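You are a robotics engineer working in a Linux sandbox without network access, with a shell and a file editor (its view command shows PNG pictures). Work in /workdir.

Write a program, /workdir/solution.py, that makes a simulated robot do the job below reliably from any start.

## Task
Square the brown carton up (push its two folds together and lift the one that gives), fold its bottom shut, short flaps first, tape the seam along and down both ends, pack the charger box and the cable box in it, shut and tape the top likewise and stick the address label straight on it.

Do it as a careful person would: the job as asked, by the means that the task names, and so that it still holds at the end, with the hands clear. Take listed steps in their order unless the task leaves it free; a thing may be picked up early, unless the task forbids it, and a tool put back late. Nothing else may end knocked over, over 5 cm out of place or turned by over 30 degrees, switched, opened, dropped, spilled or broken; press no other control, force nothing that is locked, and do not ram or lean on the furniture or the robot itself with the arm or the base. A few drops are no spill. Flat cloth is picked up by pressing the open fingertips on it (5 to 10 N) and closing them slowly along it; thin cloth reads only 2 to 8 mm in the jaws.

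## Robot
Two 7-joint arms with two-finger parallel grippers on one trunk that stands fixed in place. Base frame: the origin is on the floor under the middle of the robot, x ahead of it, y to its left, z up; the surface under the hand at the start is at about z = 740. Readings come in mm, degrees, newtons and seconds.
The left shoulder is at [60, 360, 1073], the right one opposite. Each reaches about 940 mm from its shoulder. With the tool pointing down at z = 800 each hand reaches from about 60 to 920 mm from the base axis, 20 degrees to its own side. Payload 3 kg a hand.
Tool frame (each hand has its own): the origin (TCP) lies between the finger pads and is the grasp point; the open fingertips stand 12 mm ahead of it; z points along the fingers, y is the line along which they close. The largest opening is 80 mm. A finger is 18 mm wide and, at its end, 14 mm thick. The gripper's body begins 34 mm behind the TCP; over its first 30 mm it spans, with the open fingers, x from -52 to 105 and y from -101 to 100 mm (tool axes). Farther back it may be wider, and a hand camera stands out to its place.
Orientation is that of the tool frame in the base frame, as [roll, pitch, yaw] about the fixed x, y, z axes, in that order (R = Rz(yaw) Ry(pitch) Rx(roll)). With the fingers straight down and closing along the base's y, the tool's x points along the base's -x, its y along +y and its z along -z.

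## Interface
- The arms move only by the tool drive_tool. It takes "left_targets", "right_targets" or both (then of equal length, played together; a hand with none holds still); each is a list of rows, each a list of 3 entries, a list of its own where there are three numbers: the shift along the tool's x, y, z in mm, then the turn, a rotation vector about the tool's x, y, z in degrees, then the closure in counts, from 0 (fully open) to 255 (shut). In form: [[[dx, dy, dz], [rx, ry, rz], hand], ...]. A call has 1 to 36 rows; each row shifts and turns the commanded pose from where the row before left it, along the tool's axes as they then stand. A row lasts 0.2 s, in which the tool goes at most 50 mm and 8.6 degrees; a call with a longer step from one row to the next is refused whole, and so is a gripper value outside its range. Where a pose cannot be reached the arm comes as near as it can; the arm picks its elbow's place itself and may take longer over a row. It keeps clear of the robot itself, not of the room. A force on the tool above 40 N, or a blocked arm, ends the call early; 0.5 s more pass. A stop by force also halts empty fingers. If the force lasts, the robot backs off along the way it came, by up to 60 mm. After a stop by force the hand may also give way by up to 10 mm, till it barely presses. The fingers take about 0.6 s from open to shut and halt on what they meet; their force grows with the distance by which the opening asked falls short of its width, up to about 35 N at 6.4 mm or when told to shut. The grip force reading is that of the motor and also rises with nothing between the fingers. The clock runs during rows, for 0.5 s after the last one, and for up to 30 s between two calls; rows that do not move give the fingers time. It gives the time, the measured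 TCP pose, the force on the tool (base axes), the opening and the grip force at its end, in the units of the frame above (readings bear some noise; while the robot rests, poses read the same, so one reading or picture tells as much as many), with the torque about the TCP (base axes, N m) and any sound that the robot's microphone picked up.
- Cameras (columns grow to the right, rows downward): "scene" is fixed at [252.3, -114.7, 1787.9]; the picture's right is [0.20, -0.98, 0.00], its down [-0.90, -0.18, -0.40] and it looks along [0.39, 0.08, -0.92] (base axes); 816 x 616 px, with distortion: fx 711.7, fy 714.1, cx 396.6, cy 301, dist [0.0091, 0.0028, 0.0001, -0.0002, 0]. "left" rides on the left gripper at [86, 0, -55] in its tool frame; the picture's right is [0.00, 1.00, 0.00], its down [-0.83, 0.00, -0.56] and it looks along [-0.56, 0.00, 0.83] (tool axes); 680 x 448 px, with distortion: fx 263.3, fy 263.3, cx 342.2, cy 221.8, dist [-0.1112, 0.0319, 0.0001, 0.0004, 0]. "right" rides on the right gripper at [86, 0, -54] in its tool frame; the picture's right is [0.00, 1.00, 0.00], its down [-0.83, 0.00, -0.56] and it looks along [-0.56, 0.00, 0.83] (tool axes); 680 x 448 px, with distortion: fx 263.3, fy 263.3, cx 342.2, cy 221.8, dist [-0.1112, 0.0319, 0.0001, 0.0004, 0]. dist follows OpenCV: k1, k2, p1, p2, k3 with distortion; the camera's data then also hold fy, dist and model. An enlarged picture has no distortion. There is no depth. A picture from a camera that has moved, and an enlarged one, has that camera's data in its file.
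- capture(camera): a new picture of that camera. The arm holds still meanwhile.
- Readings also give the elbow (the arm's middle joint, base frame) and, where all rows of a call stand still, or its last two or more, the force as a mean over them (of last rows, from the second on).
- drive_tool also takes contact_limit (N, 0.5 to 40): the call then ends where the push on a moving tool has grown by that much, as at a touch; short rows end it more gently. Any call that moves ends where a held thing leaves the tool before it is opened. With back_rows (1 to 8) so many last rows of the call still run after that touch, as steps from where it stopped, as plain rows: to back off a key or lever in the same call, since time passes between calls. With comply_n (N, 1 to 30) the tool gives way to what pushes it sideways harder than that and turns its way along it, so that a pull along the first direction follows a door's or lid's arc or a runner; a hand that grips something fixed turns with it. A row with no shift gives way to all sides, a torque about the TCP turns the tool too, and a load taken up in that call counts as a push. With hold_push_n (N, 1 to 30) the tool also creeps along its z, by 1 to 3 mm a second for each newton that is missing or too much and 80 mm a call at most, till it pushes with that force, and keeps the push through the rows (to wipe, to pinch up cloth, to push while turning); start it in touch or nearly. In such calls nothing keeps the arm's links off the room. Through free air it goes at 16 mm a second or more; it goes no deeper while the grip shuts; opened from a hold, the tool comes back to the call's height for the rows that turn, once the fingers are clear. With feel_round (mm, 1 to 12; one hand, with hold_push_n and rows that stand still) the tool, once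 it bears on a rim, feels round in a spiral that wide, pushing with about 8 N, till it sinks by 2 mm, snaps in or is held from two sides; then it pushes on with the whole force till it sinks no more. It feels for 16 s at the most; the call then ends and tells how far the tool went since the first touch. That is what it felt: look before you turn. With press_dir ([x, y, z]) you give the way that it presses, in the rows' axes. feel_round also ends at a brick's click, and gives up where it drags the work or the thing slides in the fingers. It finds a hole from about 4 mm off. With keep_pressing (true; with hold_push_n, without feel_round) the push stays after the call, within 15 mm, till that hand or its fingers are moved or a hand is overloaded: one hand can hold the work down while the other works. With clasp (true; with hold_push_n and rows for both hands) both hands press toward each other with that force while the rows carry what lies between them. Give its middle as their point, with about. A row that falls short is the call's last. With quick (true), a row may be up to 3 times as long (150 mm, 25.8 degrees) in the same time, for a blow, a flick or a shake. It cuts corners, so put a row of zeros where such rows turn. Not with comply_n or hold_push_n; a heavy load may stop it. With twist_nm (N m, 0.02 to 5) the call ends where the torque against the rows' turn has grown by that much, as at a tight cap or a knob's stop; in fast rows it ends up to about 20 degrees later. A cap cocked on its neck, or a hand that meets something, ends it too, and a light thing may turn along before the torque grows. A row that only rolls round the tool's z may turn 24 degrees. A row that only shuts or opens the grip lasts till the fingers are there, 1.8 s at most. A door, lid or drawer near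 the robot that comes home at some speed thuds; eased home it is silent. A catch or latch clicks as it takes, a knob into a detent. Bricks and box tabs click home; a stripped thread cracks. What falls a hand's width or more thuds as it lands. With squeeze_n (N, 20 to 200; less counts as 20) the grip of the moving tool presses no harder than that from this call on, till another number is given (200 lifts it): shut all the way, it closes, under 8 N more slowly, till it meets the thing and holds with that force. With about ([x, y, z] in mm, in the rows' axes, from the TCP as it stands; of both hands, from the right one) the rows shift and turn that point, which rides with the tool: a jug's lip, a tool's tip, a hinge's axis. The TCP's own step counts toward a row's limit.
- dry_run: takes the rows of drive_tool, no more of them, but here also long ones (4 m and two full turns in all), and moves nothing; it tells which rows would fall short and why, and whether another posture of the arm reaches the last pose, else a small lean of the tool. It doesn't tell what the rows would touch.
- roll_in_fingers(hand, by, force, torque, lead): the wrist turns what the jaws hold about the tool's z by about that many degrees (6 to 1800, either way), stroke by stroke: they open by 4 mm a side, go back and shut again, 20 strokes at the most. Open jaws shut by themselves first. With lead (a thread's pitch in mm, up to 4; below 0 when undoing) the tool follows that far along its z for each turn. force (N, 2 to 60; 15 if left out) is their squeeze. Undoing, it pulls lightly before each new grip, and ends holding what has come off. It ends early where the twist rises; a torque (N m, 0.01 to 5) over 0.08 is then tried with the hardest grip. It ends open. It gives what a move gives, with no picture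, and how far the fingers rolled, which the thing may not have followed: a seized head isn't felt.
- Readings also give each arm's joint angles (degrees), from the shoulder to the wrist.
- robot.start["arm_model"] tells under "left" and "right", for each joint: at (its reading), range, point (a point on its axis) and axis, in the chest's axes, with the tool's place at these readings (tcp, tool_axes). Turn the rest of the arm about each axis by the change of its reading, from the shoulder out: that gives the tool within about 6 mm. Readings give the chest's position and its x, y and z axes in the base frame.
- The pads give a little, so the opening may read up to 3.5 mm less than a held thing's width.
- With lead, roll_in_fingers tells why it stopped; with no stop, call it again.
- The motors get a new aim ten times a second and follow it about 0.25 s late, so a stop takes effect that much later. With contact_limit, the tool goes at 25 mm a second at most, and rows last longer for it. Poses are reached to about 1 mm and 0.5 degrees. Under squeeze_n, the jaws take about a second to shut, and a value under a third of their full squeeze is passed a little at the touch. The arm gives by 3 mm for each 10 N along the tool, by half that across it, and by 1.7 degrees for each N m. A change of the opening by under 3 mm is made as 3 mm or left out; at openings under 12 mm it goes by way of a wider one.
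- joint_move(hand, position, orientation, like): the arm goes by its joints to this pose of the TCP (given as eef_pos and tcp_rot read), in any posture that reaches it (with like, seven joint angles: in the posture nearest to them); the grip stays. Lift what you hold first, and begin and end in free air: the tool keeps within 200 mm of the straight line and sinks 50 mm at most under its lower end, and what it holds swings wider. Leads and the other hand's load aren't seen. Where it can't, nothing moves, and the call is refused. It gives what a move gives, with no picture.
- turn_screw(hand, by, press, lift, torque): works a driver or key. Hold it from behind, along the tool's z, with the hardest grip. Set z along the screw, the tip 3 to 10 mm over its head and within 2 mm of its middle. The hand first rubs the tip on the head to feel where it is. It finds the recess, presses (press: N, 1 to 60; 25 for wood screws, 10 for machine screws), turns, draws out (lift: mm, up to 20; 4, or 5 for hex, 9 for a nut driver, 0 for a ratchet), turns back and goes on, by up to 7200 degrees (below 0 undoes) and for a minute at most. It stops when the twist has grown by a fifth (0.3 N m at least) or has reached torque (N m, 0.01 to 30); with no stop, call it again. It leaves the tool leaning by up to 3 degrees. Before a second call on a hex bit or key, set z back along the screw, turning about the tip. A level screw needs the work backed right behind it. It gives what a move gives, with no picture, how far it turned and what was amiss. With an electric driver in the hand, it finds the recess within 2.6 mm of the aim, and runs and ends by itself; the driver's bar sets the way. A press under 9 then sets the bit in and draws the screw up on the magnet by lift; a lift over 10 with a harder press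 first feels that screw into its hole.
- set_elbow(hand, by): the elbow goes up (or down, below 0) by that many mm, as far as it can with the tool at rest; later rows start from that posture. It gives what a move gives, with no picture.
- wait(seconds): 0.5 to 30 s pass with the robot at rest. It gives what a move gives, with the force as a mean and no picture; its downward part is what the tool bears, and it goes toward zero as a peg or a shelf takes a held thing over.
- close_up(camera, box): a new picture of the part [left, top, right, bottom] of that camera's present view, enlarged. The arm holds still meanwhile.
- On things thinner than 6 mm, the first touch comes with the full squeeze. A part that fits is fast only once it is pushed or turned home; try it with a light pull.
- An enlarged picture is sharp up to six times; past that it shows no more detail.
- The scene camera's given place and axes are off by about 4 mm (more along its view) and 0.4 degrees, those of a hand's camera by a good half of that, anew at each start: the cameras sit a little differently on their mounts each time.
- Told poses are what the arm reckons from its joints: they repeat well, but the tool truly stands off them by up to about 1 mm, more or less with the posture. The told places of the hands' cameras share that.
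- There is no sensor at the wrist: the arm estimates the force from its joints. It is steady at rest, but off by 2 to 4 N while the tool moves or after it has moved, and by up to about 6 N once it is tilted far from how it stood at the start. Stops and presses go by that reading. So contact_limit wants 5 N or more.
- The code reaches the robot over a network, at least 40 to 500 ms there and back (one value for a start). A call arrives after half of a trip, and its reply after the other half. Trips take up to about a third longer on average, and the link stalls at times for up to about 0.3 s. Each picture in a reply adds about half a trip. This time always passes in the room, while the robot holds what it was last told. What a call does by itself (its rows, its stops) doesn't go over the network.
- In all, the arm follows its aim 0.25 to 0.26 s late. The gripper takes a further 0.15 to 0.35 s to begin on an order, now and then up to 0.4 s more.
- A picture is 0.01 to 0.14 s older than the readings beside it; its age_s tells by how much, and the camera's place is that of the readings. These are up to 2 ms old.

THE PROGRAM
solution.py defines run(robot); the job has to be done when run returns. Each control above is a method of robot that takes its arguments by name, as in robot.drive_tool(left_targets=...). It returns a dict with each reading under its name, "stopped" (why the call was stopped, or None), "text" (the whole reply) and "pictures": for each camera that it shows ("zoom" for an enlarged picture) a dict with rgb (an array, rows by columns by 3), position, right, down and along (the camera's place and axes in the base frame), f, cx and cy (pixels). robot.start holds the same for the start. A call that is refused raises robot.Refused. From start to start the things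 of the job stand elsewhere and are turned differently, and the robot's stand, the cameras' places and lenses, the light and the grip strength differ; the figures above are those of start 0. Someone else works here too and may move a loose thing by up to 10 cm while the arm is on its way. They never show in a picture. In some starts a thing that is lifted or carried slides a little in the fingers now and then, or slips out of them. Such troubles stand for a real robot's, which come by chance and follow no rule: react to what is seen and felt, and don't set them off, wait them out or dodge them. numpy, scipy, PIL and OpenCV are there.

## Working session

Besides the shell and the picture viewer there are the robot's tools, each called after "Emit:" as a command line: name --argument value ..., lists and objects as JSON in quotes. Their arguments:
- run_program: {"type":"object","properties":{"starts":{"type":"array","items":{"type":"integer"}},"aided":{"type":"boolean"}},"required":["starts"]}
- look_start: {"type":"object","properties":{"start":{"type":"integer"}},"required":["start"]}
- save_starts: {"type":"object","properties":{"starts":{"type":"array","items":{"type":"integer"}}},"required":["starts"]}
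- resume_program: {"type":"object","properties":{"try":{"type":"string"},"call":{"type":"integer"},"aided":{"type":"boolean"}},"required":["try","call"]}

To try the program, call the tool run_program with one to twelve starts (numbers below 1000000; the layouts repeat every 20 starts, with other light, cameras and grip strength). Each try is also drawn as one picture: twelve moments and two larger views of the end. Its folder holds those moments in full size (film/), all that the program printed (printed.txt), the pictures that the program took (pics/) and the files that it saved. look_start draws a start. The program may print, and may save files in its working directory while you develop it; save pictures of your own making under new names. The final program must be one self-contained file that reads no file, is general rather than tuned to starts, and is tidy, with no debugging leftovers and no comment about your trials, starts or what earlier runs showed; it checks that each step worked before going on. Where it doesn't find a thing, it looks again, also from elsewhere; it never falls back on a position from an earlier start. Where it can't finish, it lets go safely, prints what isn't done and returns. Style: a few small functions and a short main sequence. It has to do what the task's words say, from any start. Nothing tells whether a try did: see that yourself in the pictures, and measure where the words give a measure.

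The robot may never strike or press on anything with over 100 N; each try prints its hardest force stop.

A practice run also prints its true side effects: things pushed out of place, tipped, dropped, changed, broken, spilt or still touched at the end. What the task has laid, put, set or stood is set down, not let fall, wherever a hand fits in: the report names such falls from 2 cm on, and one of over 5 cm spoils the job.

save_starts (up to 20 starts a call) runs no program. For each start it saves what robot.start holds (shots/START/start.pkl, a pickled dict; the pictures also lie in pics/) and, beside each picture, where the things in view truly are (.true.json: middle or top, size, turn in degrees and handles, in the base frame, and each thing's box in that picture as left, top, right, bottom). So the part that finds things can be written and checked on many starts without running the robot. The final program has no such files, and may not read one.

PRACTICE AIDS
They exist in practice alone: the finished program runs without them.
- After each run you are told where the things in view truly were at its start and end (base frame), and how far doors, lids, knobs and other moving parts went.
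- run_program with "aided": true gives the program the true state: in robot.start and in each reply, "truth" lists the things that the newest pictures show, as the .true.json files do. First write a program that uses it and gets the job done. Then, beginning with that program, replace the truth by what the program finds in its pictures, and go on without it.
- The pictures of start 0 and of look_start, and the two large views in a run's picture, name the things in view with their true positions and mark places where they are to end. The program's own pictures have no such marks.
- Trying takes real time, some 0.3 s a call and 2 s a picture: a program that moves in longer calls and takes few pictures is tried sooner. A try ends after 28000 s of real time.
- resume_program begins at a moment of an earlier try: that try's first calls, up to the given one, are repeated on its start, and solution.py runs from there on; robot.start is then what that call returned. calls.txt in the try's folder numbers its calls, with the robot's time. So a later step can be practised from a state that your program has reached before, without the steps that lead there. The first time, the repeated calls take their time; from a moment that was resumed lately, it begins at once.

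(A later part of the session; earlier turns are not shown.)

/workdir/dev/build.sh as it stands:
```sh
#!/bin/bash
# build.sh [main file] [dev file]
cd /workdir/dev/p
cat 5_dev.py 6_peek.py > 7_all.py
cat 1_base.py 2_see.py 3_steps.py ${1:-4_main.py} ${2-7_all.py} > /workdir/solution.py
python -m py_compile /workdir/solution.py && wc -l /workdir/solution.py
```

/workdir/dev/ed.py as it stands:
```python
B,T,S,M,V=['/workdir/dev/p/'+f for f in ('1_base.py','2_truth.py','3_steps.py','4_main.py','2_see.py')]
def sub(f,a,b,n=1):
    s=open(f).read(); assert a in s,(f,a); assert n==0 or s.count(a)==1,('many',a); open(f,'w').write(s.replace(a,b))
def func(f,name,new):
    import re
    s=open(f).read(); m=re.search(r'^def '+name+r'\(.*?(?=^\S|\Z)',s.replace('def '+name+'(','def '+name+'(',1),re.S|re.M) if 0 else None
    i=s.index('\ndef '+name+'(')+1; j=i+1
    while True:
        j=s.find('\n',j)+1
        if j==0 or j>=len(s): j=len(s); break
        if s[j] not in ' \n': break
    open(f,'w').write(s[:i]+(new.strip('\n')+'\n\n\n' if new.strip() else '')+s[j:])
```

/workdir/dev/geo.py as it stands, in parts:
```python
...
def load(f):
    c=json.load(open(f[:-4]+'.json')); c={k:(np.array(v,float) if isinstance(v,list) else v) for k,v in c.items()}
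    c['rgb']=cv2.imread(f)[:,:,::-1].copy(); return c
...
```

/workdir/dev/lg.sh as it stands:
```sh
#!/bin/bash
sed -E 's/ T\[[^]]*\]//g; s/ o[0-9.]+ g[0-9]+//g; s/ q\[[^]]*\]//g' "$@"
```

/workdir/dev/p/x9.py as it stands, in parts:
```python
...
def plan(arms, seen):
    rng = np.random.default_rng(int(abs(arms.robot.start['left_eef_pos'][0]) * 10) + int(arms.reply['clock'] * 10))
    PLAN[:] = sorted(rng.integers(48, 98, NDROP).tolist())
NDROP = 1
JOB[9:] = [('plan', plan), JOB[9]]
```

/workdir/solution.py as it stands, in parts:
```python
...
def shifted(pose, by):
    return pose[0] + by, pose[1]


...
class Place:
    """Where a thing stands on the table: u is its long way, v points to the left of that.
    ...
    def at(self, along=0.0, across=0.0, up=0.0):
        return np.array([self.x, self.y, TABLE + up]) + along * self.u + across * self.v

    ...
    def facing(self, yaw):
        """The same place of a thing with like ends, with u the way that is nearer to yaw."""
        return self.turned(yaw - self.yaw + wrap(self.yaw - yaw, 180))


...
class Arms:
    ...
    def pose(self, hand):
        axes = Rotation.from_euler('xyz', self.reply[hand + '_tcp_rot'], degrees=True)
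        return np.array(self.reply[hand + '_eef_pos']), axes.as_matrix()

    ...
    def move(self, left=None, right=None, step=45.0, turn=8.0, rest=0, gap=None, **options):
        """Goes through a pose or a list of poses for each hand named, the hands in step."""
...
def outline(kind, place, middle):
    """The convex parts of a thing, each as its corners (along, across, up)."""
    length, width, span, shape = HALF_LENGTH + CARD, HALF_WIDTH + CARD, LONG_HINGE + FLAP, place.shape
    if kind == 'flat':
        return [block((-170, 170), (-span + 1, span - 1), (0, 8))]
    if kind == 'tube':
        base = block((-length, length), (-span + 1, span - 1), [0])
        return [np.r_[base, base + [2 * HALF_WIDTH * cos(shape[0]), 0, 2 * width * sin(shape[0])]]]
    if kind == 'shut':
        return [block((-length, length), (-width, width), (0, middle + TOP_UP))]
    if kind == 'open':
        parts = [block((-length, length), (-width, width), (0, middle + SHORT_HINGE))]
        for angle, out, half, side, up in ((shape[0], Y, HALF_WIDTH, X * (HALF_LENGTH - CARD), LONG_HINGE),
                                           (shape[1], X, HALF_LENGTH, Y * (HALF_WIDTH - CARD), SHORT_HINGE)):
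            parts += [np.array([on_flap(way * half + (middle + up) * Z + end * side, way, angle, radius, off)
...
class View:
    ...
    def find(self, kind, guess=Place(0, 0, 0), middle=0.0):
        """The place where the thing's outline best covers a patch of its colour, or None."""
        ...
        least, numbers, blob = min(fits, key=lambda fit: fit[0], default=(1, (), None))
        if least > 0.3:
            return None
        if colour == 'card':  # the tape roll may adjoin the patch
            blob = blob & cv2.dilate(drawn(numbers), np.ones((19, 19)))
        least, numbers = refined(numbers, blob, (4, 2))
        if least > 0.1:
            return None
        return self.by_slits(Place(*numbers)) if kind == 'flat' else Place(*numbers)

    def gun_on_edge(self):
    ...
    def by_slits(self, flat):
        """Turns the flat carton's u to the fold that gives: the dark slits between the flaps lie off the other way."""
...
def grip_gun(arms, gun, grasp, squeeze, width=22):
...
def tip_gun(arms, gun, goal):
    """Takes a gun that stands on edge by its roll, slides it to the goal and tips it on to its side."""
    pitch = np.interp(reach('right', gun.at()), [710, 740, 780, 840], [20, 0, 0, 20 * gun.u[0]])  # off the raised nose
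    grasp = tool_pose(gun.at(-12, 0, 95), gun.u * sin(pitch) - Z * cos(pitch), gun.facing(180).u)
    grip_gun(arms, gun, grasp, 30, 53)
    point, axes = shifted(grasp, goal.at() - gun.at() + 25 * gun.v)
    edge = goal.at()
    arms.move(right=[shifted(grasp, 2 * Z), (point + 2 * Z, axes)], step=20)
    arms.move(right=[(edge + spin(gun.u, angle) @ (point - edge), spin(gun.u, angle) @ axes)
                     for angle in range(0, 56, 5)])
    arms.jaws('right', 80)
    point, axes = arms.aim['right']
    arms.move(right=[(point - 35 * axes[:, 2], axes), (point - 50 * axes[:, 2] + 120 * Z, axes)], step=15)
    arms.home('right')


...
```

```bash
cd /workdir; cp dev/sol_070_dev.py solution.py; for s in 330 335 332 331; do echo == $s; grep -E "DROP|HITCH|^@.* gun|lower right|^==" runs/071_start$s/log.txt | sed -n '/DROP/,$p' | cut -c1-120 | grep -v -- '-> -\?0.0' | head -22; done
```

```text
== 330
DROP 72 ['lay_tape'] [ 740.  -66. 1057.]
HITCH ['shut_and_tape:1219', 'lay_tape:1186', 'roll:1174'] practice drop
@171 t448 r gun 818,-119,-134,90 iou 0.12
@173 t456 r gun 813,-152,-135,90 iou 0.07
  lower right -> 25.9
HITCH ['shut_and_tape:1209', 'recover_gun:1127', 'bring:758'] the fingers do not get round the tape gun
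@184 t483 r gun 816,-120,-134,90 iou 0.11
@186 t491 r gun 814,-150,-136,90 iou 0.07
  lower right -> 27.6
HITCH ['shut_and_tape:1209', 'recover_gun:1127', 'bring:758'] the fingers do not get round the tape gun
@196 t514 r gun 819,-118,-133,90 iou 0.12
@198 t521 r gun 813,-151,-136,90 iou 0.07
  lower right -> 26.9
HITCH ['shut_and_tape:1209', 'recover_gun:1127', 'bring:758'] the fingers do not get round the tape gun
@208 t546 r gun 819,-117,-133,90 iou 0.12
@210 t553 r gun 813,-151,-136,90 iou 0.07
  lower right -> 26.2
HITCH ['shut_and_tape:1209', 'recover_gun:1127', 'bring:758'] the fingers do not get round the tape gun
@221 t579 r gun 814,-122,-133,90 iou 0.11
@223 t585 r gun 804,-139,-139,90 iou 0.07
  lower right -> 33.1
HITCH ['shut_and_tape:1209', 'recover_gun:1127', 'bring:758'] the fingers do not get round the tape gun
== 335
DROP 82 ['lay_tape'] [ 738.  -71. 1083.]
HITCH ['shut_and_tape:1219', 'lay_tape:1189', 'roll:1174'] practice drop
@174 t405 r gun NONE
@188 t439 r gun 784,-269,113,180 iou 0.53
@190 t444 r gun 790,-270,111,180 iou 0.43
@199 t462 r gun 566,-447,114,180 iou 0.41
@209 t487 r gun 546,-414,24,180 iou 0.59
@219 t506 r gun 545,-413,-0,180 iou 0.59
HITCH ['shut_and_tape:1209', 'recover_gun:1129', 'flip_gun:1111'] stopped in row 2 (right hand): the held thing left the
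@234 t540 r gun 666,-512,70,0 iou 0.91
@236 t545 r gun 665,-510,70,0 iou 0.91
@246 t570 r gun 544,-410,1,0 iou 0.94
@248 t574 r gun 544,-410,1,0 iou 0.95
@288 t660 r gun 673,-566,-11,0 iou 0.94
HITCH ['shut_and_tape:1219', 'lay_tape:1183', 'roll:1174'] stopped in row 31 (right hand): the held thing left the tool;
@310 t713 r gun 749,-116,-152,90 iou 0.11
@325 t749 r gun 744,-132,-147,90 iou 0.10
  lower right -> 26.4
HITCH ['shut_and_tape:1209', 'recover_gun:1127', 'bring:758'] the fingers do not get round the tape gun
@335 t767 r gun 749,-116,-151,90 iou 0.11
@337 t771 r gun 745,-132,-146,90 iou 0.10
  lower right -> 26.2
== 332
DROP 50 ['lay_tape'] [ 680. -279.  982.]
HITCH ['shut_and_tape:1219', 'lay_tape:1183', 'roll:1174'] practice drop
@191 t413 r gun 619,-275,173,90 iou 0.09
@205 t448 r gun 618,-273,172,90 iou 0.08
@217 t474 r gun 605,-358,150,0 iou 0.93
@219 t479 r gun 605,-357,150,0 iou 0.93
@229 t504 r gun 543,-410,61,0 iou 0.92
@239 t525 r gun 541,-409,1,0 iou 0.93
@241 t529 r gun 542,-409,1,0 iou 0.94
HITCH ['shut_and_tape:1210', 'slide_carton:1149'] the carton does not follow the fingers
HITCH ['shut_and_tape:1210', 'slide_carton:1149'] the carton does not follow the fingers
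@375 t837 r gun 528,-564,18,0 iou 0.94
== 331
DROP 93 ['lay_tape'] [ 672.  -55. 1123.]
HITCH ['shut_and_tape:1219', 'lay_tape:1189', 'roll:1174'] practice drop
@172 t427 r gun 344,-282,-170,180 iou 0.86
@174 t432 r gun 342,-282,-171,180 iou 0.37
@184 t460 r gun 543,-408,-81,180 iou 0.52
@194 t488 r gun 541,-409,-1,180 iou 0.59
HITCH ['shut_and_tape:1209', 'recover_gun:1129', 'flip_gun:1110'] stopped in row 7 (right hand): the held thing left the
@209 t525 r gun 527,-397,-4,180 iou 0.56
@211 t529 r gun 526,-396,-4,180 iou 0.59
@221 t548 r gun 545,-407,-1,180 iou 0.58
@235 t593 r gun 526,-372,0,0 iou 0.96
@264 t666 r gun 681,-619,-8,0 iou 0.94
HITCH ['shut_and_tape:1215', 'g:1385', 'raise_gun:1048'] stopped in row 13 (right hand): the held thing left the tool; t
@284 t711 r gun 574,-362,-39,0 iou 0.95
@286 t715 r gun 574,-361,-39,0 iou 0.95
@296 t743 r gun 545,-408,1,0 iou 0.95
@298 t747 r gun 545,-408,1,0 iou 0.95
@327 t814 r gun 681,-616,-7,0 iou 0.94
```

```bash
cd /workdir/dev; python - <<'E'
import cv2, numpy as np, pickle, glob
ims=[]
for r,n in (('071_start330',171),('071_start330',173),('071_start335',310),('071_start335',325)):
    d=pickle.load(open(f'/workdir/runs/{r}/look_{n:03d}.pkl','rb')); ims.append(cv2.resize(d['pic']['rgb'][:300,140:540,::-1],None,fx=1.5,fy=1.5,interpolation=cv2.INTER_CUBIC))
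fs=[sorted(glob.glob(f'/workdir/runs/071_start{s}/film/*.png')) for s in (330,335)]
print(fs[0])
ims.insert(2,cv2.resize(cv2.imread(fs[0][-3]),(600,450))); ims.append(cv2.resize(cv2.imread(fs[1][-3]),(600,450)))
cv2.imwrite('/workdir/pics/m.png',np.vstack([np.hstack(ims[i:i+3]) for i in (0,3)]))
E
grep -E "^@.* l open|HITCH|drag:74[3-9]|drag:75" ../runs/071_start332/log.txt | sed -n '/practice drop/,$p' | ./lg.sh | cut -c1-110 | sed -n 1,32p
```

```text
['/workdir/runs/071_start330/film/00_0s.png', '/workdir/runs/071_start330/film/01_27s.png', '/workdir/runs/071_start330/film/02_57s.png', '/workdir/runs/071_start330/film/03_86s.png', '/workdir/runs/071_start330/film/04_119s.png', '/workdir/runs/071_start330/film/05_157s.png', '/workdir/runs/071_start330/film/06_223s.png', '/workdir/runs/071_start330/film/07_287s.png', '/workdir/runs/071_start330/film/08_365s.png', '/workdir/runs/071_start330/film/09_448s.png', '/workdir/runs/071_start330/film/10_590s.png', '/workdir/runs/071_start330/film/11_697s.png']
HITCH ['shut_and_tape:1219', 'lay_tape:1183', 'roll:1174'] practice drop
@193 t417 l open 520,-27,-10,52,109 iou 0.94
#195 t427 drag:743 R[520,-27,1036] F[1,0,0]
#196 t428 drag:744 R[520,-27,971] F[0,-1,1]
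#197 t430 drag:746 R[520,-27,930] F[0,0,12]
#198 t432 drag:748 R[491,89,929] F[2,-4,9]
#199 t434 drag:749 R[490,90,1035] F[0,-2,-1]
@202 t439 l open 490,89,-9,54,107 iou 0.95
@254 t552 l open 490,90,172,53,93 iou 0.95
#256 t565 drag:743 R[488,89,1035] F[0,-1,0]
#257 t566 drag:744 R[488,89,970] F[0,-1,0]
#258 t568 drag:746 R[488,91,931] F[0,-1,12]
#259 t575 drag:748 R[521,-30,927] F[0,-2,4]
#260 t576 drag:749 R[520,-30,1035] F[0,1,-1]
@263 t581 l open 526,-29,-25,102,91 iou 0.95
#265 t593 drag:743 R[525,-30,1035] F[0,-1,0]
#266 t594 drag:744 R[525,-30,970] F[0,0,0]
#267 t596 drag:746 R[526,-29,930] F[0,0,12]
#268 t598 drag:748 R[522,-29,929] F[0,0,8]
#269 t599 drag:749 R[521,-30,1035] F[1,1,-1]
@272 t607 l open 517,-27,-24,54,123 iou 0.96
#274 t620 drag:743 R[516,-27,1035] F[-1,-1,0]
#275 t621 drag:744 R[516,-27,969] F[1,-1,1]
#276 t622 drag:746 R[517,-26,930] F[0,-1,11]
#278 t625 drag:748 R[522,-29,928] F[-1,1,10]
#279 t627 drag:749 R[520,-30,1034] F[-1,-1,0]
@283 t636 l open 520,-30,-22,54,115 iou 0.95
#285 t647 drag:743 R[520,-29,1036] F[0,-2,-1]
#286 t648 drag:744 R[520,-30,971] F[0,-1,0]
#287 t650 drag:746 R[521,-29,932] F[-1,1,10]
#289 t652 drag:748 R[523,-30,929] F[-1,-1,10]
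#290 t654 drag:749 R[522,-30,1036] F[1,-1,0]
```

View /workdir/pics/m.png

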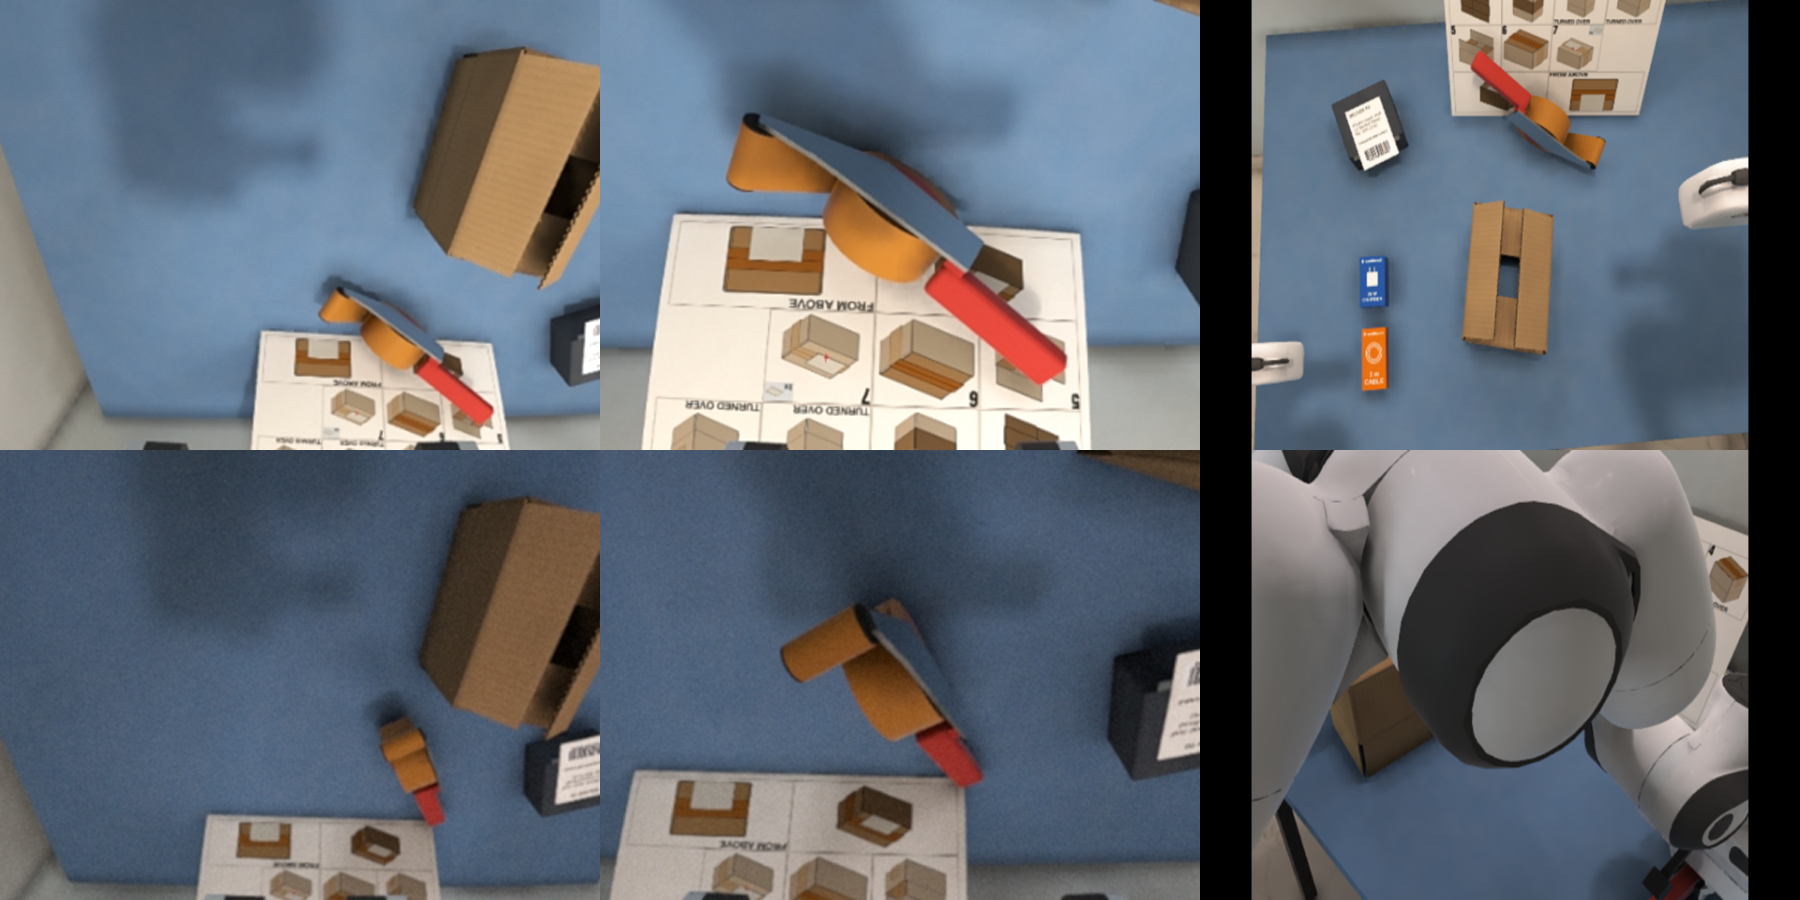

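```bash
cd /workdir/dev; python - <<'E'
from ed import *
sub(S,"""    grip_gun(arms, gun, grasp, 30, 53)
""","""    try:
        grip_gun(arms, gun, grasp, 30, 53)
    except Hitch:  # it leans, or its nose is in the way: the hand bears on it lightly and draws it over
        way = goal.at() - gun.at(0, 80)
        arms.move(right=shifted(arms.aim['right'], 120 * way / np.linalg.norm(way)), step=6, hold_push_n=8)
        arms.aim['right'] = arms.pose('right')
        raise
""")
sub(V,"""        return self.by_slits(Place(*numbers)) if kind == 'flat' else Place(*numbers)
""","""        if kind == 'flat':
            return self.by_slits(Place(*numbers))
        return Place(*numbers) if kind in ('tube', 'gun') else Place(*numbers).facing(guess.yaw)
""")
E
sed -i 's/^NDROP = 1/NDROP = 2/; s/rng.integers(48, 98, NDROP)/rng.integers(52, 98, NDROP)/' p/x9.py
./build.sh; cp ../solution.py /workdir/dev/sol_dev.py; cat p/x9.py >> ../solution.py; python -m py_compile ../solution.py
```

```text
1432 /workdir/solution.py
```

Emit:
run_program --starts '[330,335,336,337,338,339,340,341,342,343,344,345]'

```text
start 330: the program ran to its end; ended at 1340 s after 503 calls; force stops 0; side effects: none; picture: runs/072_start330/film.png
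truly, at the start (base frame, mm): charger box middle [675.0, 171.0, 758.0], turned -16.0 degrees; brown carton inside top [616.0, -30.0, 813.0], turned -139.0 degrees; cable box middle [578.0, 282.0, 753.0], turned -177.0 degrees; address label middle [801.0, 230.0, 815.0], turned -70.0 degrees; brown carton back wall middle [540.0, -156.0, 751.0], turned to 178.0 degrees (shut 90.0, open 0.0); brown carton back top flap middle [596.0, -221.0, 751.0], turned to 0.0 degrees (shut 90.0, open 0.0); brown carton back bottom flap middle [483.0, -91.0, 751.0], turned to 0.0 degrees (shut 90.0, open 0.0); brown carton right bottom flap middle [463.0, -114.0, 744.0], turned to -0.0 degrees (shut 90.0, open 0.0); brown carton front top flap middle [702.0, -129.0, 742.0], turned to 0.0 degrees (shut 90.0, open 0.0); brown carton left wall middle [668.0, -44.0, 748.0], turned to 2.0 degrees (shut 90.0, open 0.0); brown carton front bottom flap middle [588.0, 1.0, 742.0], turned to 0.0 degrees (shut 90.0, open 0.0); brown carton left top flap middle [722.0, -106.0, 748.0], turned to 0.0 degrees (shut 90.0, open 0.0); brown carton left bottom flap middle [613.0, 18.0, 748.0], turned to 0.0 degrees (shut 90.0, open 0.0); red tape gun middle [562.0, -437.0, 769.0], turned 33.0 degrees; label feeder middle [826.0, 239.0, 777.0], turned -70.0 degrees; leaflet middle [920.0, -151.0, 873.0], turned -91.0 degrees
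truly, at the end (base frame, mm): brown carton middle [535.0, 43.0, 861.0], turned 172.0 degrees; charger box middle [550.0, 243.0, 758.0], turned -90.0 degrees; brown carton inside top [526.0, -28.0, 906.0], turned 172.0 degrees; cable box middle [422.0, 244.0, 753.0], turned -90.0 degrees; address label middle [801.0, 230.0, 815.0], turned -70.0 degrees; red tape gun middle [569.0, -424.0, 769.0], turned 37.0 degrees; brown carton back bottom flap middle [514.0, -63.0, 912.0], turned to 90.4 degrees (shut 90.0, open 0.0); brown carton back wall middle [510.0, -98.0, 861.0], turned to 92.6 degrees (shut 90.0, open 0.0); brown carton front bottom flap middle [531.0, 8.0, 912.0], turned to 90.3 degrees (shut 90.0, open 0.0); brown carton right bottom flap middle [457.0, -20.0, 907.0], turned to 91.4 degrees (shut 90.0, open 0.0); brown carton right wall middle [422.0, -13.0, 861.0], turned to 87.4 degrees (shut 90.0, open 0.0); brown carton left bottom flap middle [588.0, -35.0, 908.0], turned to 90.8 degrees (shut 90.0, open 0.0)
truly, parts that move: brown carton back wall turns from 90 (shut) to 0 (open) degrees: 178 at the start, 45 to 178 on the way, 92.6 at the end; brown carton back top flap turns from 90 (shut) to 0 (open) degrees: 0 at the start, -0.6 to 13.5 on the way, -0.2 at the end; brown carton back bottom flap turns from 90 (shut) to 0 (open) degrees: 0 at the start, -57.2 to 90.5 on the way, 90.4 at the end; brown carton right bottom flap turns from 90 (shut) to 0 (open) degrees: -0 at the start, -0 to 154 on the way, 91.4 at the end; brown carton front top flap turns from 90 (shut) to 0 (open) degrees: 0 at the start, 0 to 4.6 on the way, 4.1 at the end; brown carton left wall turns from 90 (shut) to 0 (open) degrees: 2 at the start, 2 to 135 on the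 way, 87.4 at the end; brown carton front bottom flap turns from 90 (shut) to 0 (open) degrees: 0 at the start, -62 to 90.4 on the way, 90.3 at the end; brown carton left top flap turns from 90 (shut) to 0 (open) degrees: 0 at the start, -1.3 to 0 on the way, -1.1 at the end
shut_and_tape: practice drop
shut_and_tape: practice drop
shut_and_tape: stopped in row 13 (right hand): the held thing left the tool; the commanded pose is now the measured one
shut_and_tape: the right hand cannot reach
shut_and_tape: stopped in row 16 (right hand): the held thing left the tool; the commanded pose is now the measured one
DONE

start 335: the program ran to its end; ended at 945 s after 397 calls; force stops 6, the hardest at 53 N; side effects: none; picture: runs/072_start335/film.png
truly, at the start (base frame, mm): brown carton middle [688.0, -231.0, 742.0], turned -118.0 degrees; charger box middle [636.0, -27.0, 758.0], turned 107.0 degrees; brown carton inside top [648.0, -210.0, 813.0], turned -118.0 degrees; cable box middle [625.0, 155.0, 753.0], turned 114.0 degrees; address label middle [748.0, 156.0, 815.0], turned -74.0 degrees; label feeder middle [773.0, 163.0, 777.0], turned -74.0 degrees; brown carton back bottom flap middle [546.0, -313.0, 751.0], turned to 0.0 degrees (shut 90.0, open 0.0); brown carton right bottom flap middle [535.0, -342.0, 744.0], turned to -0.0 degrees (shut 90.0, open 0.0); brown carton front bottom flap middle [612.0, -190.0, 742.0], turned to 0.0 degrees (shut 90.0, open 0.0); brown carton left bottom flap middle [629.0, -165.0, 748.0], turned to 0.0 degrees (shut 90.0, open 0.0); brown carton back wall middle [622.0, -354.0, 751.0], turned to 178.0 degrees (shut 90.0, open 0.0); brown carton right wall middle [607.0, -381.0, 744.0],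 turned to 2.0 degrees (shut 90.0, open 0.0); brown carton left wall middle [702.0, -204.0, 748.0], turned to 2.0 degrees (shut 90.0, open 0.0); brown carton back top flap middle [698.0, -395.0, 751.0], turned to 0.0 degrees (shut 90.0, open 0.0); brown carton right top flap middle [680.0, -420.0, 744.0], turned to -0.0 degrees (shut 90.0, open 0.0); brown carton front top flap middle [764.0, -272.0, 742.0], turned to 0.0 degrees (shut 90.0, open 0.0)
truly, at the end (base frame, mm): brown carton middle [501.0, 159.0, 861.0], turned 172.0 degrees; charger box middle [549.0, 245.0, 758.0], turned 90.0 degrees; brown carton inside top [491.0, 88.0, 906.0], turned 172.0 degrees; cable box middle [423.0, 245.0, 753.0], turned 90.0 degrees; address label middle [748.0, 156.0, 815.0], turned -74.0 degrees; brown carton front bottom flap middle [496.0, 124.0, 913.0], turned to 87.9 degrees (shut 90.0, open 0.0); brown carton right bottom flap middle [424.0, 97.0, 907.0], turned to 92.0 degrees (shut 90.0, open 0.0); brown carton right wall middle [389.0, 102.0, 861.0], turned to 89.0 degrees (shut 90.0, open 0.0); brown carton back bottom flap middle [484.0, 53.0, 912.0], turned to 90.4 degrees (shut 90.0, open 0.0); brown carton left bottom flap middle [556.0, 80.0, 907.0], turned to 91.2 degrees (shut 90.0, open 0.0); brown carton left wall middle [591.0, 75.0, 861.0], turned to 89.0 degrees (shut 90.0, open 0.0); brown carton back wall middle [479.0, 17.0, 861.0], turned to 91.0 degrees (shut 90.0, open 0.0); brown carton right top flap middle [389.0, 102.0, 779.0], turned to -0.0 degrees (shut 90.0, open 0.0)
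truly, parts that move: brown carton back bottom flap turns from 90 (shut) to 0 (open) degrees: 0 at the start, -56.6 to 91 on the way, 90.4 at the end; brown carton right bottom flap turns from 90 (shut) to 0 (open) degrees: -0 at the start, -0 to 155.6 on the way, 92 at the end; brown carton front bottom flap turns from 90 (shut) to 0 (open) degrees: 0 at the start, -64.3 to 89.4 on the way, 87.9 at the end; brown carton left bottom flap turns from 90 (shut) to 0 (open) degrees: 0 at the start, 0 to 152.7 on the way, 91.2 at the end; brown carton back wall turns from 90 (shut) to 0 (open) degrees: 178 at the start, 45 to 178 on the way, 91 at the end; brown carton right wall turns from 90 (shut) to 0 (open) degrees: 2 at the start, 2 to 135 on the way, 89 at the end; brown carton left wall turns from 90 (shut) to 0 (open) degrees: 2 at the start, 2 to 135 on the way, 89 at the end; brown carton back top flap turns from 90 (shut) to 0 (open) degrees: 0 at the start, -1.2 to 13.8 on the way, -1.1 at the end
shut_and_tape: practice drop
shut_and_tape: practice drop
shut_and_tape: stopped in row 3 (right hand): the force on the tool passed its limit at 40 N (the readings are from after the stop); the commanded pose is now the measured one
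shut_and_tape: stopped in row 3 (right hand): the force on the tool passed its limit at 53 N (the readings are from after the stop); the commanded pose is now the measured one
shut_and_tape: stopped in row 3 (right hand): the force on the tool passed its limit at 52 N (the readings are from after the stop); the commanded pose is now the measured one
shut_and_tape: stopped in row 3 (right hand): the force on the tool passed its limit at 51 N (the readings are from after the stop); the commanded pose is now the measured one
shut_and_tape: stopped in row 3 (right hand): the force on the tool passed its limit at 50 N (the readings are from after the stop); the commanded pose is now the measured one
shut_and_tape: stopped in row 3 (right hand): the force on the tool passed its limit at 50 N (the readings are from after the stop); the commanded pose is now the measured one
shut_and_tape: the tape gun is not in the jaws
GAVE UP shutting and taping the bottom

start 336: the program ran to its end; ended at 983 s after 418 calls; force stops 0; side effects: none; picture: runs/072_start336/film.png
truly, at the start (base frame, mm): brown carton middle [562.0, -201.0, 742.0], turned -116.0 degrees; charger box middle [678.0, -17.0, 758.0], turned -112.0 degrees; brown carton inside top [522.0, -182.0, 813.0], turned -116.0 degrees; cable box middle [555.0, 198.0, 753.0], turned -86.0 degrees; address label middle [759.0, 140.0, 815.0], turned -109.0 degrees; label feeder middle [783.0, 131.0, 777.0], turned -109.0 degrees; brown carton back wall middle [500.0, -327.0, 751.0], turned to 178.0 degrees (shut 90.0, open 0.0); brown carton back top flap middle [578.0, -365.0, 751.0], turned to 0.0 degrees (shut 90.0, open 0.0); brown carton left wall middle [575.0, -174.0, 748.0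], turned to 2.0 degrees (shut 90.0, open 0.0); brown carton right wall middle [487.0, -354.0, 744.0], turned to 2.0 degrees (shut 90.0, open 0.0); brown carton back bottom flap middle [423.0, -289.0, 751.0], turned to 0.0 degrees (shut 90.0, open 0.0); brown carton front top flap middle [640.0, -239.0, 742.0], turned to 0.0 degrees (shut 90.0, open 0.0); brown carton left top flap middle [649.0, -211.0, 748.0], turned to 0.0 degrees (shut 90.0, open 0.0); brown carton right top flap middle [561.0, -390.0, 744.0], turned to -0.0 degrees (shut 90.0, open 0.0); brown carton front bottom flap middle [485.0, -163.0, 742.0], turned to 0.0 degrees (shut 90.0, open 0.0); brown carton left bottom flap middle [501.0, -138.0, 748.0], turned to 0.0 degrees (shut 90.0, open 0.0)
truly, at the end (base frame, mm): brown carton middle [535.0, 38.0, 861.0], turned 172.0 degrees; charger box middle [547.0, 245.0, 758.0], turned -90.0 degrees; brown carton inside top [525.0, -33.0, 906.0], turned 172.0 degrees; cable box middle [422.0, 246.0, 753.0], turned -90.0 degrees; address label middle [759.0, 140.0, 815.0], turned -109.0 degrees; brown carton back bottom flap middle [515.0, -68.0, 912.0], turned to 90.5 degrees (shut 90.0, open 0.0); brown carton back wall middle [510.0, -104.0, 861.0], turned to 92.1 degrees (shut 90.0, open 0.0); brown carton front bottom flap middle [530.0, 3.0, 912.0], turned to 90.4 degrees (shut 90.0, open 0.0); brown carton right bottom flap middle [457.0, -25.0, 905.0], turned to 94.4 degrees (shut 90.0, open 0.0); brown carton left bottom flap middle [589.0, -41.0, 907.0], turned to 91.9 degrees (shut 90.0, open 0.0); brown carton right wall middle [422.0, -19.0, 861.0], turned to 87.9 degrees (shut 90.0, open 0.0); red tape gun middle [636.0, -521.0, 769.0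], turned -4.0 degrees; brown carton back top flap middle [510.0, -104.0, 775.0], turned to 0.1 degrees (shut 90.0, open 0.0)
truly, parts that move: brown carton back wall turns from 90 (shut) to 0 (open) degrees: 178 at the start, 45 to 178 on the way, 92.1 at the end; brown carton back top flap turns from 90 (shut) to 0 (open) degrees: 0 at the start, -6.7 to 14 on the way, 0.1 at the end; brown carton left wall turns from 90 (shut) to 0 (open) degrees: 2 at the start, 2 to 135 on the way, 87.9 at the end; brown carton right wall turns from 90 (shut) to 0 (open) degrees: 2 at the start, 2 to 135 on the way, 87.9 at the end; brown carton back bottom flap turns from 90 (shut) to 0 (open) degrees: 0 at the start, -58.7 to 90.5 on the way, 90.5 at the end; brown carton front top flap turns from 90 (shut) to 0 (open) degrees: 0 at the start, 0 to 13.9 on the way, 6.3 at the end; brown carton left top flap turns from 90 (shut) to 0 (open) degrees: 0 at the start, 0 to 0.5 on the way, 0.4 at the end; brown carton right top flap turns from 90 (shut) to 0 (open) degrees: -0 at the start, -0 to 0.1 on the way, 0.1 at the end
shut_and_tape: practice drop
shut_and_tape: practice drop
shut_and_tape: the fingers do not get round the tape gun
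shut_and_tape: the fingers do not get round the tape gun
shut_and_tape: the right hand cannot reach
DONE

start 337: the program ran to its end; ended at 1515 s after 675 calls; force stops 1, the hardest at 40 N; side effects: charger box was let fall 5 cm into its place; picture: runs/072_start337/film.png
truly, at the start (base frame, mm): charger box middle [745.0, 93.0, 758.0], turned -85.0 degrees; brown carton inside top [734.0, -93.0, 813.0], turned 153.0 degrees; cable box middle [757.0, 238.0, 753.0], turned 6.0 degrees; address label middle [860.0, 173.0, 815.0], turned -113.0 degrees; brown carton back top flap middle [550.0, -145.0, 751.0], turned to 0.0 degrees (shut 90.0, open 0.0); brown carton back bottom flap middle [630.0, 8.0, 751.0], turned to 0.0 degrees (shut 90.0, open 0.0); brown carton right bottom flap middle [601.0, 19.0, 744.0], turned to -0.0 degrees (shut 90.0, open 0.0); label feeder middle [884.0, 163.0, 777.0], turned -113.0 degrees; brown carton front top flap middle [674.0, -209.0, 742.0], turned to 0.0 degrees (shut 90.0, open 0.0); brown carton left top flap middle [703.0, -220.0, 748.0], turned to 0.0 degrees (shut 90.0, open 0.0); brown carton back wall middle [590.0, -68.0, 751.0], turned to 178.0 degrees (shut 90.0, open 0.0); brown carton right wall middle [563.0, -54.0, 744.0], turned to 2.0 degrees (shut 90.0, open 0.0); red tape gun middle [692.0, -443.0, 769.0], turned 16.0 degrees; brown carton left wall middle [741.0, -147.0, 748.0], turned to 2.0 degrees (shut 90.0, open 0.0); brown carton front bottom flap middle [754.0, -56.0, 742.0], turned to 0.0 degrees (shut 90.0, open 0.0); brown carton left bottom flap middle [779.0, -73.0, 748.0], turned to 0.0 degrees (shut 90.0, open 0.0)
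truly, at the end (base frame, mm): brown carton middle [540.0, 40.0, 861.0], turned 174.0 degrees; charger box middle [554.0, 246.0, 758.0], turned -90.0 degrees; brown carton inside top [532.0, -31.0, 906.0], turned 174.0 degrees; cable box middle [427.0, 245.0, 753.0], turned 91.0 degrees; address label middle [860.0, 173.0, 815.0], turned -113.0 degrees; brown carton back bottom flap middle [522.0, -67.0, 912.0], turned to 90.4 degrees (shut 90.0, open 0.0); brown carton back wall middle [518.0, -102.0, 861.0], turned to 92.6 degrees (shut 90.0, open 0.0); brown carton front bottom flap middle [536.0, 5.0, 912.0], turned to 90.1 degrees (shut 90.0, open 0.0); brown carton right bottom flap middle [463.0, -25.0, 908.0], turned to 90.4 degrees (shut 90.0, open 0.0); brown carton right wall middle [428.0, -20.0, 861.0], turned to 87.4 degrees (shut 90.0, open 0.0); brown carton left bottom flap middle [595.0, -37.0, 908.0], turned to 90.3 degrees (shut 90.0, open 0.0)
truly, parts that move: brown carton back top flap turns from 90 (shut) to 0 (open) degrees: 0 at the start, -9.6 to 2.1 on the way, -0.4 at the end; brown carton back bottom flap turns from 90 (shut) to 0 (open) degrees: 0 at the start, -57.5 to 90.4 on the way, 90.4 at the end; brown carton right bottom flap turns from 90 (shut) to 0 (open) degrees: -0 at the start, -0 to 156.9 on the way, 90.4 at the end; brown carton front top flap turns from 90 (shut) to 0 (open) degrees: 0 at the start, 0 to 19 on the way, 8.2 at the end; brown carton left top flap turns from 90 (shut) to 0 (open) degrees: 0 at the start, -1 to 0.9 on the way, 0.7 at the end; brown carton back wall turns from 90 (shut) to 0 (open) degrees: 178 at the start, 45 to 178 on the way, 92.6 at the end; brown carton right wall turns from 90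 (shut) to 0 (open) degrees: 2 at the start, 2 to 135 on the way, 87.4 at the end; brown carton left wall turns from 90 (shut) to 0 (open) degrees: 2 at the start, 2 to 135 on the way, 87.4 at the end
park_box: stopped in row 4 (left hand): the held thing left the tool; the commanded pose is now the measured one
shut_and_tape: practice drop
shut_and_tape: nothing of the kind "gun" is to be seen
shut_and_tape: nothing of the kind "gun" is to be seen
shut_and_tape: nothing of the kind "gun" is to be seen
shut_and_tape: practice drop
shut_and_tape: the right hand cannot reach
shut_and_tape: the tape gun has slipped in the jaws
shut_and_tape: the tape does not cover the seam and both ends
shut_and_tape: the tape does not cover the seam and both ends
GAVE UP shutting and taping the bottom

start 338: the program ran to its end; ended at 566 s after 268 calls; force stops 0; side effects: none; picture: runs/072_start338/film.png
truly, at the start (base frame, mm): brown carton middle [603.0, -1.0, 742.0], turned -166.0 degrees; charger box middle [479.0, 192.0, 758.0], turned -118.0 degrees; brown carton inside top [592.0, 42.0, 813.0], turned -166.0 degrees; cable box middle [508.0, 336.0, 753.0], turned -173.0 degrees; address label middle [835.0, 188.0, 815.0], turned -73.0 degrees; brown carton left top flap middle [652.0, -74.0, 748.0], turned to 0.0 degrees (shut 90.0, open 0.0); brown carton front top flap middle [624.0, -85.0, 742.0], turned to 0.0 degrees (shut 90.0, open 0.0); brown carton back top flap middle [488.0, -119.0, 751.0], turned to 0.0 degrees (shut 90.0, open 0.0); brown carton right top flap middle [458.0, -123.0, 744.0], turned to -0.0 degrees (shut 90.0, open 0.0); brown carton left wall middle [632.0, 6.0, 748.0], turned to 2.0 degrees (shut 90.0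, open 0.0); brown carton back wall middle [467.0, -35.0, 751.0], turned to 178.0 degrees (shut 90.0, open 0.0); leaflet middle [921.0, -117.0, 873.0], turned -88.0 degrees; brown carton left bottom flap middle [612.0, 86.0, 748.0], turned to 0.0 degrees (shut 90.0, open 0.0); brown carton front bottom flap middle [582.0, 82.0, 742.0], turned to 0.0 degrees (shut 90.0, open 0.0); brown carton right wall middle [438.0, -43.0, 744.0], turned to 2.0 degrees (shut 90.0, open 0.0); red tape gun middle [716.0, -436.0, 769.0], turned -3.0 degrees
truly, at the end (base frame, mm): brown carton middle [502.0, 157.0, 861.0], turned 172.0 degrees; charger box middle [430.0, 245.0, 758.0], turned -90.0 degrees; brown carton inside top [493.0, 86.0, 906.0], turned 172.0 degrees; cable box middle [552.0, 244.0, 753.0], turned -90.0 degrees; address label middle [835.0, 188.0, 815.0], turned -73.0 degrees; brown carton front bottom flap middle [499.0, 130.0, 935.0], turned to 49.8 degrees (shut 90.0, open 0.0); brown carton right bottom flap middle [424.0, 94.0, 909.0], turned to 88.7 degrees (shut 90.0, open 0.0); brown carton back bottom flap middle [481.0, 44.0, 934.0], turned to 53.0 degrees (shut 90.0, open 0.0); brown carton right wall middle [389.0, 100.0, 861.0], turned to 87.3 degrees (shut 90.0, open 0.0); brown carton left bottom flap middle [555.0, 79.0, 909.0], turned to 89.2 degrees (shut 90.0, open 0.0); brown carton left wall middle [590.0, 72.0, 861.0], turned to 87.3 degrees (shut 90.0, open 0.0); brown carton back wall middle [477.0, 16.0, 861.0], turned to 92.7 degrees (shut 90.0, open 0.0); brown carton right top flap middle [389.0, 100.0, 779.0], turned to 0.2 degrees (shut 90.0, open 0.0)
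truly, parts that move: brown carton left top flap turns from 90 (shut) to 0 (open) degrees: 0 at the start, 0 to 0.6 on the way, 0.6 at the end; brown carton front top flap turns from 90 (shut) to 0 (open) degrees: 0 at the start, 0 to 1.9 on the way, 1.9 at the end; brown carton back top flap turns from 90 (shut) to 0 (open) degrees: 0 at the start, -1.2 to 2.5 on the way, -1 at the end; brown carton right top flap turns from 90 (shut) to 0 (open) degrees: -0 at the start, -0 to 0.2 on the way, 0.2 at the end; brown carton left wall turns from 90 (shut) to 0 (open) degrees: 2 at the start, 2 to 135 on the way, 87.3 at the end; brown carton back wall turns from 90 (shut) to 0 (open) degrees: 178 at the start, 45 to 178 on the way, 92.7 at the end; brown carton left bottom flap turns from 90 (shut) to 0 (open) degrees: 0 at the start, 0 to 155.5 on the way, 89.2 at the end; brown carton front bottom flap turns from 90 (shut) to 0 (open) degrees: 0 at the start, -61.4 to 89.6 on the way, 49.8 at the end
shut_and_tape: practice drop
shut_and_tape: the right hand cannot reach
shut_and_tape: the right hand cannot reach
shut_and_tape: the right hand cannot reach
shut_and_tape: the right hand cannot reach
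shut_and_tape: the right hand cannot reach
shut_and_tape: the right hand cannot reach
shut_and_tape: the right hand cannot reach
shut_and_tape: the right hand cannot reach
GAVE UP shutting and taping the bottom

start 339: the program ran to its end; ended at 929 s after 408 calls; force stops 0; side effects: none; picture: runs/072_start339/film.png
truly, at the start (base frame, mm): brown carton middle [663.0, -144.0, 742.0], turned -153.0 degrees; charger box middle [685.0, 84.0, 758.0], turned 145.0 degrees; brown carton inside top [643.0, -104.0, 813.0], turned -153.0 degrees; cable box middle [565.0, 226.0, 753.0], turned 127.0 degrees; address label middle [840.0, 136.0, 815.0], turned -78.0 degrees; brown carton back top flap middle [578.0, -284.0, 751.0], turned to 0.0 degrees (shut 90.0, open 0.0); brown carton back wall middle [539.0, -207.0, 751.0], turned to 178.0 degrees (shut 90.0, open 0.0); brown carton front top flap middle [703.0, -221.0, 742.0], turned to 0.0 degrees (shut 90.0, open 0.0); brown carton back bottom flap middle [500.0, -130.0, 751.0], turned to 0.0 degrees (shut 90.0, open 0.0); brown carton left top flap middle [728.0, -204.0, 748.0], turned to 0.0 degrees (shut 90.0, open 0.0); brown carton right bottom flap middle [475.0, -147.0, 744.0], turned to -0.0 degrees (shut 90.0, open 0.0); brown carton left wall middle [690.0, -130.0, 748.0], turned to 2.0 degrees (shut 90.0, open 0.0); brown carton front bottom flap middle [624.0, -67.0, 742.0], turned to 0.0 degrees (shut 90.0, open 0.0); brown carton left bottom flap middle [653.0, -57.0, 748.0], turned to 0.0 degrees (shut 90.0, open 0.0); label feeder middle [866.0, 141.0, 777.0], turned -78.0 degrees; red tape gun middle [828.0, -489.0, 769.0], turned -1.0 degrees
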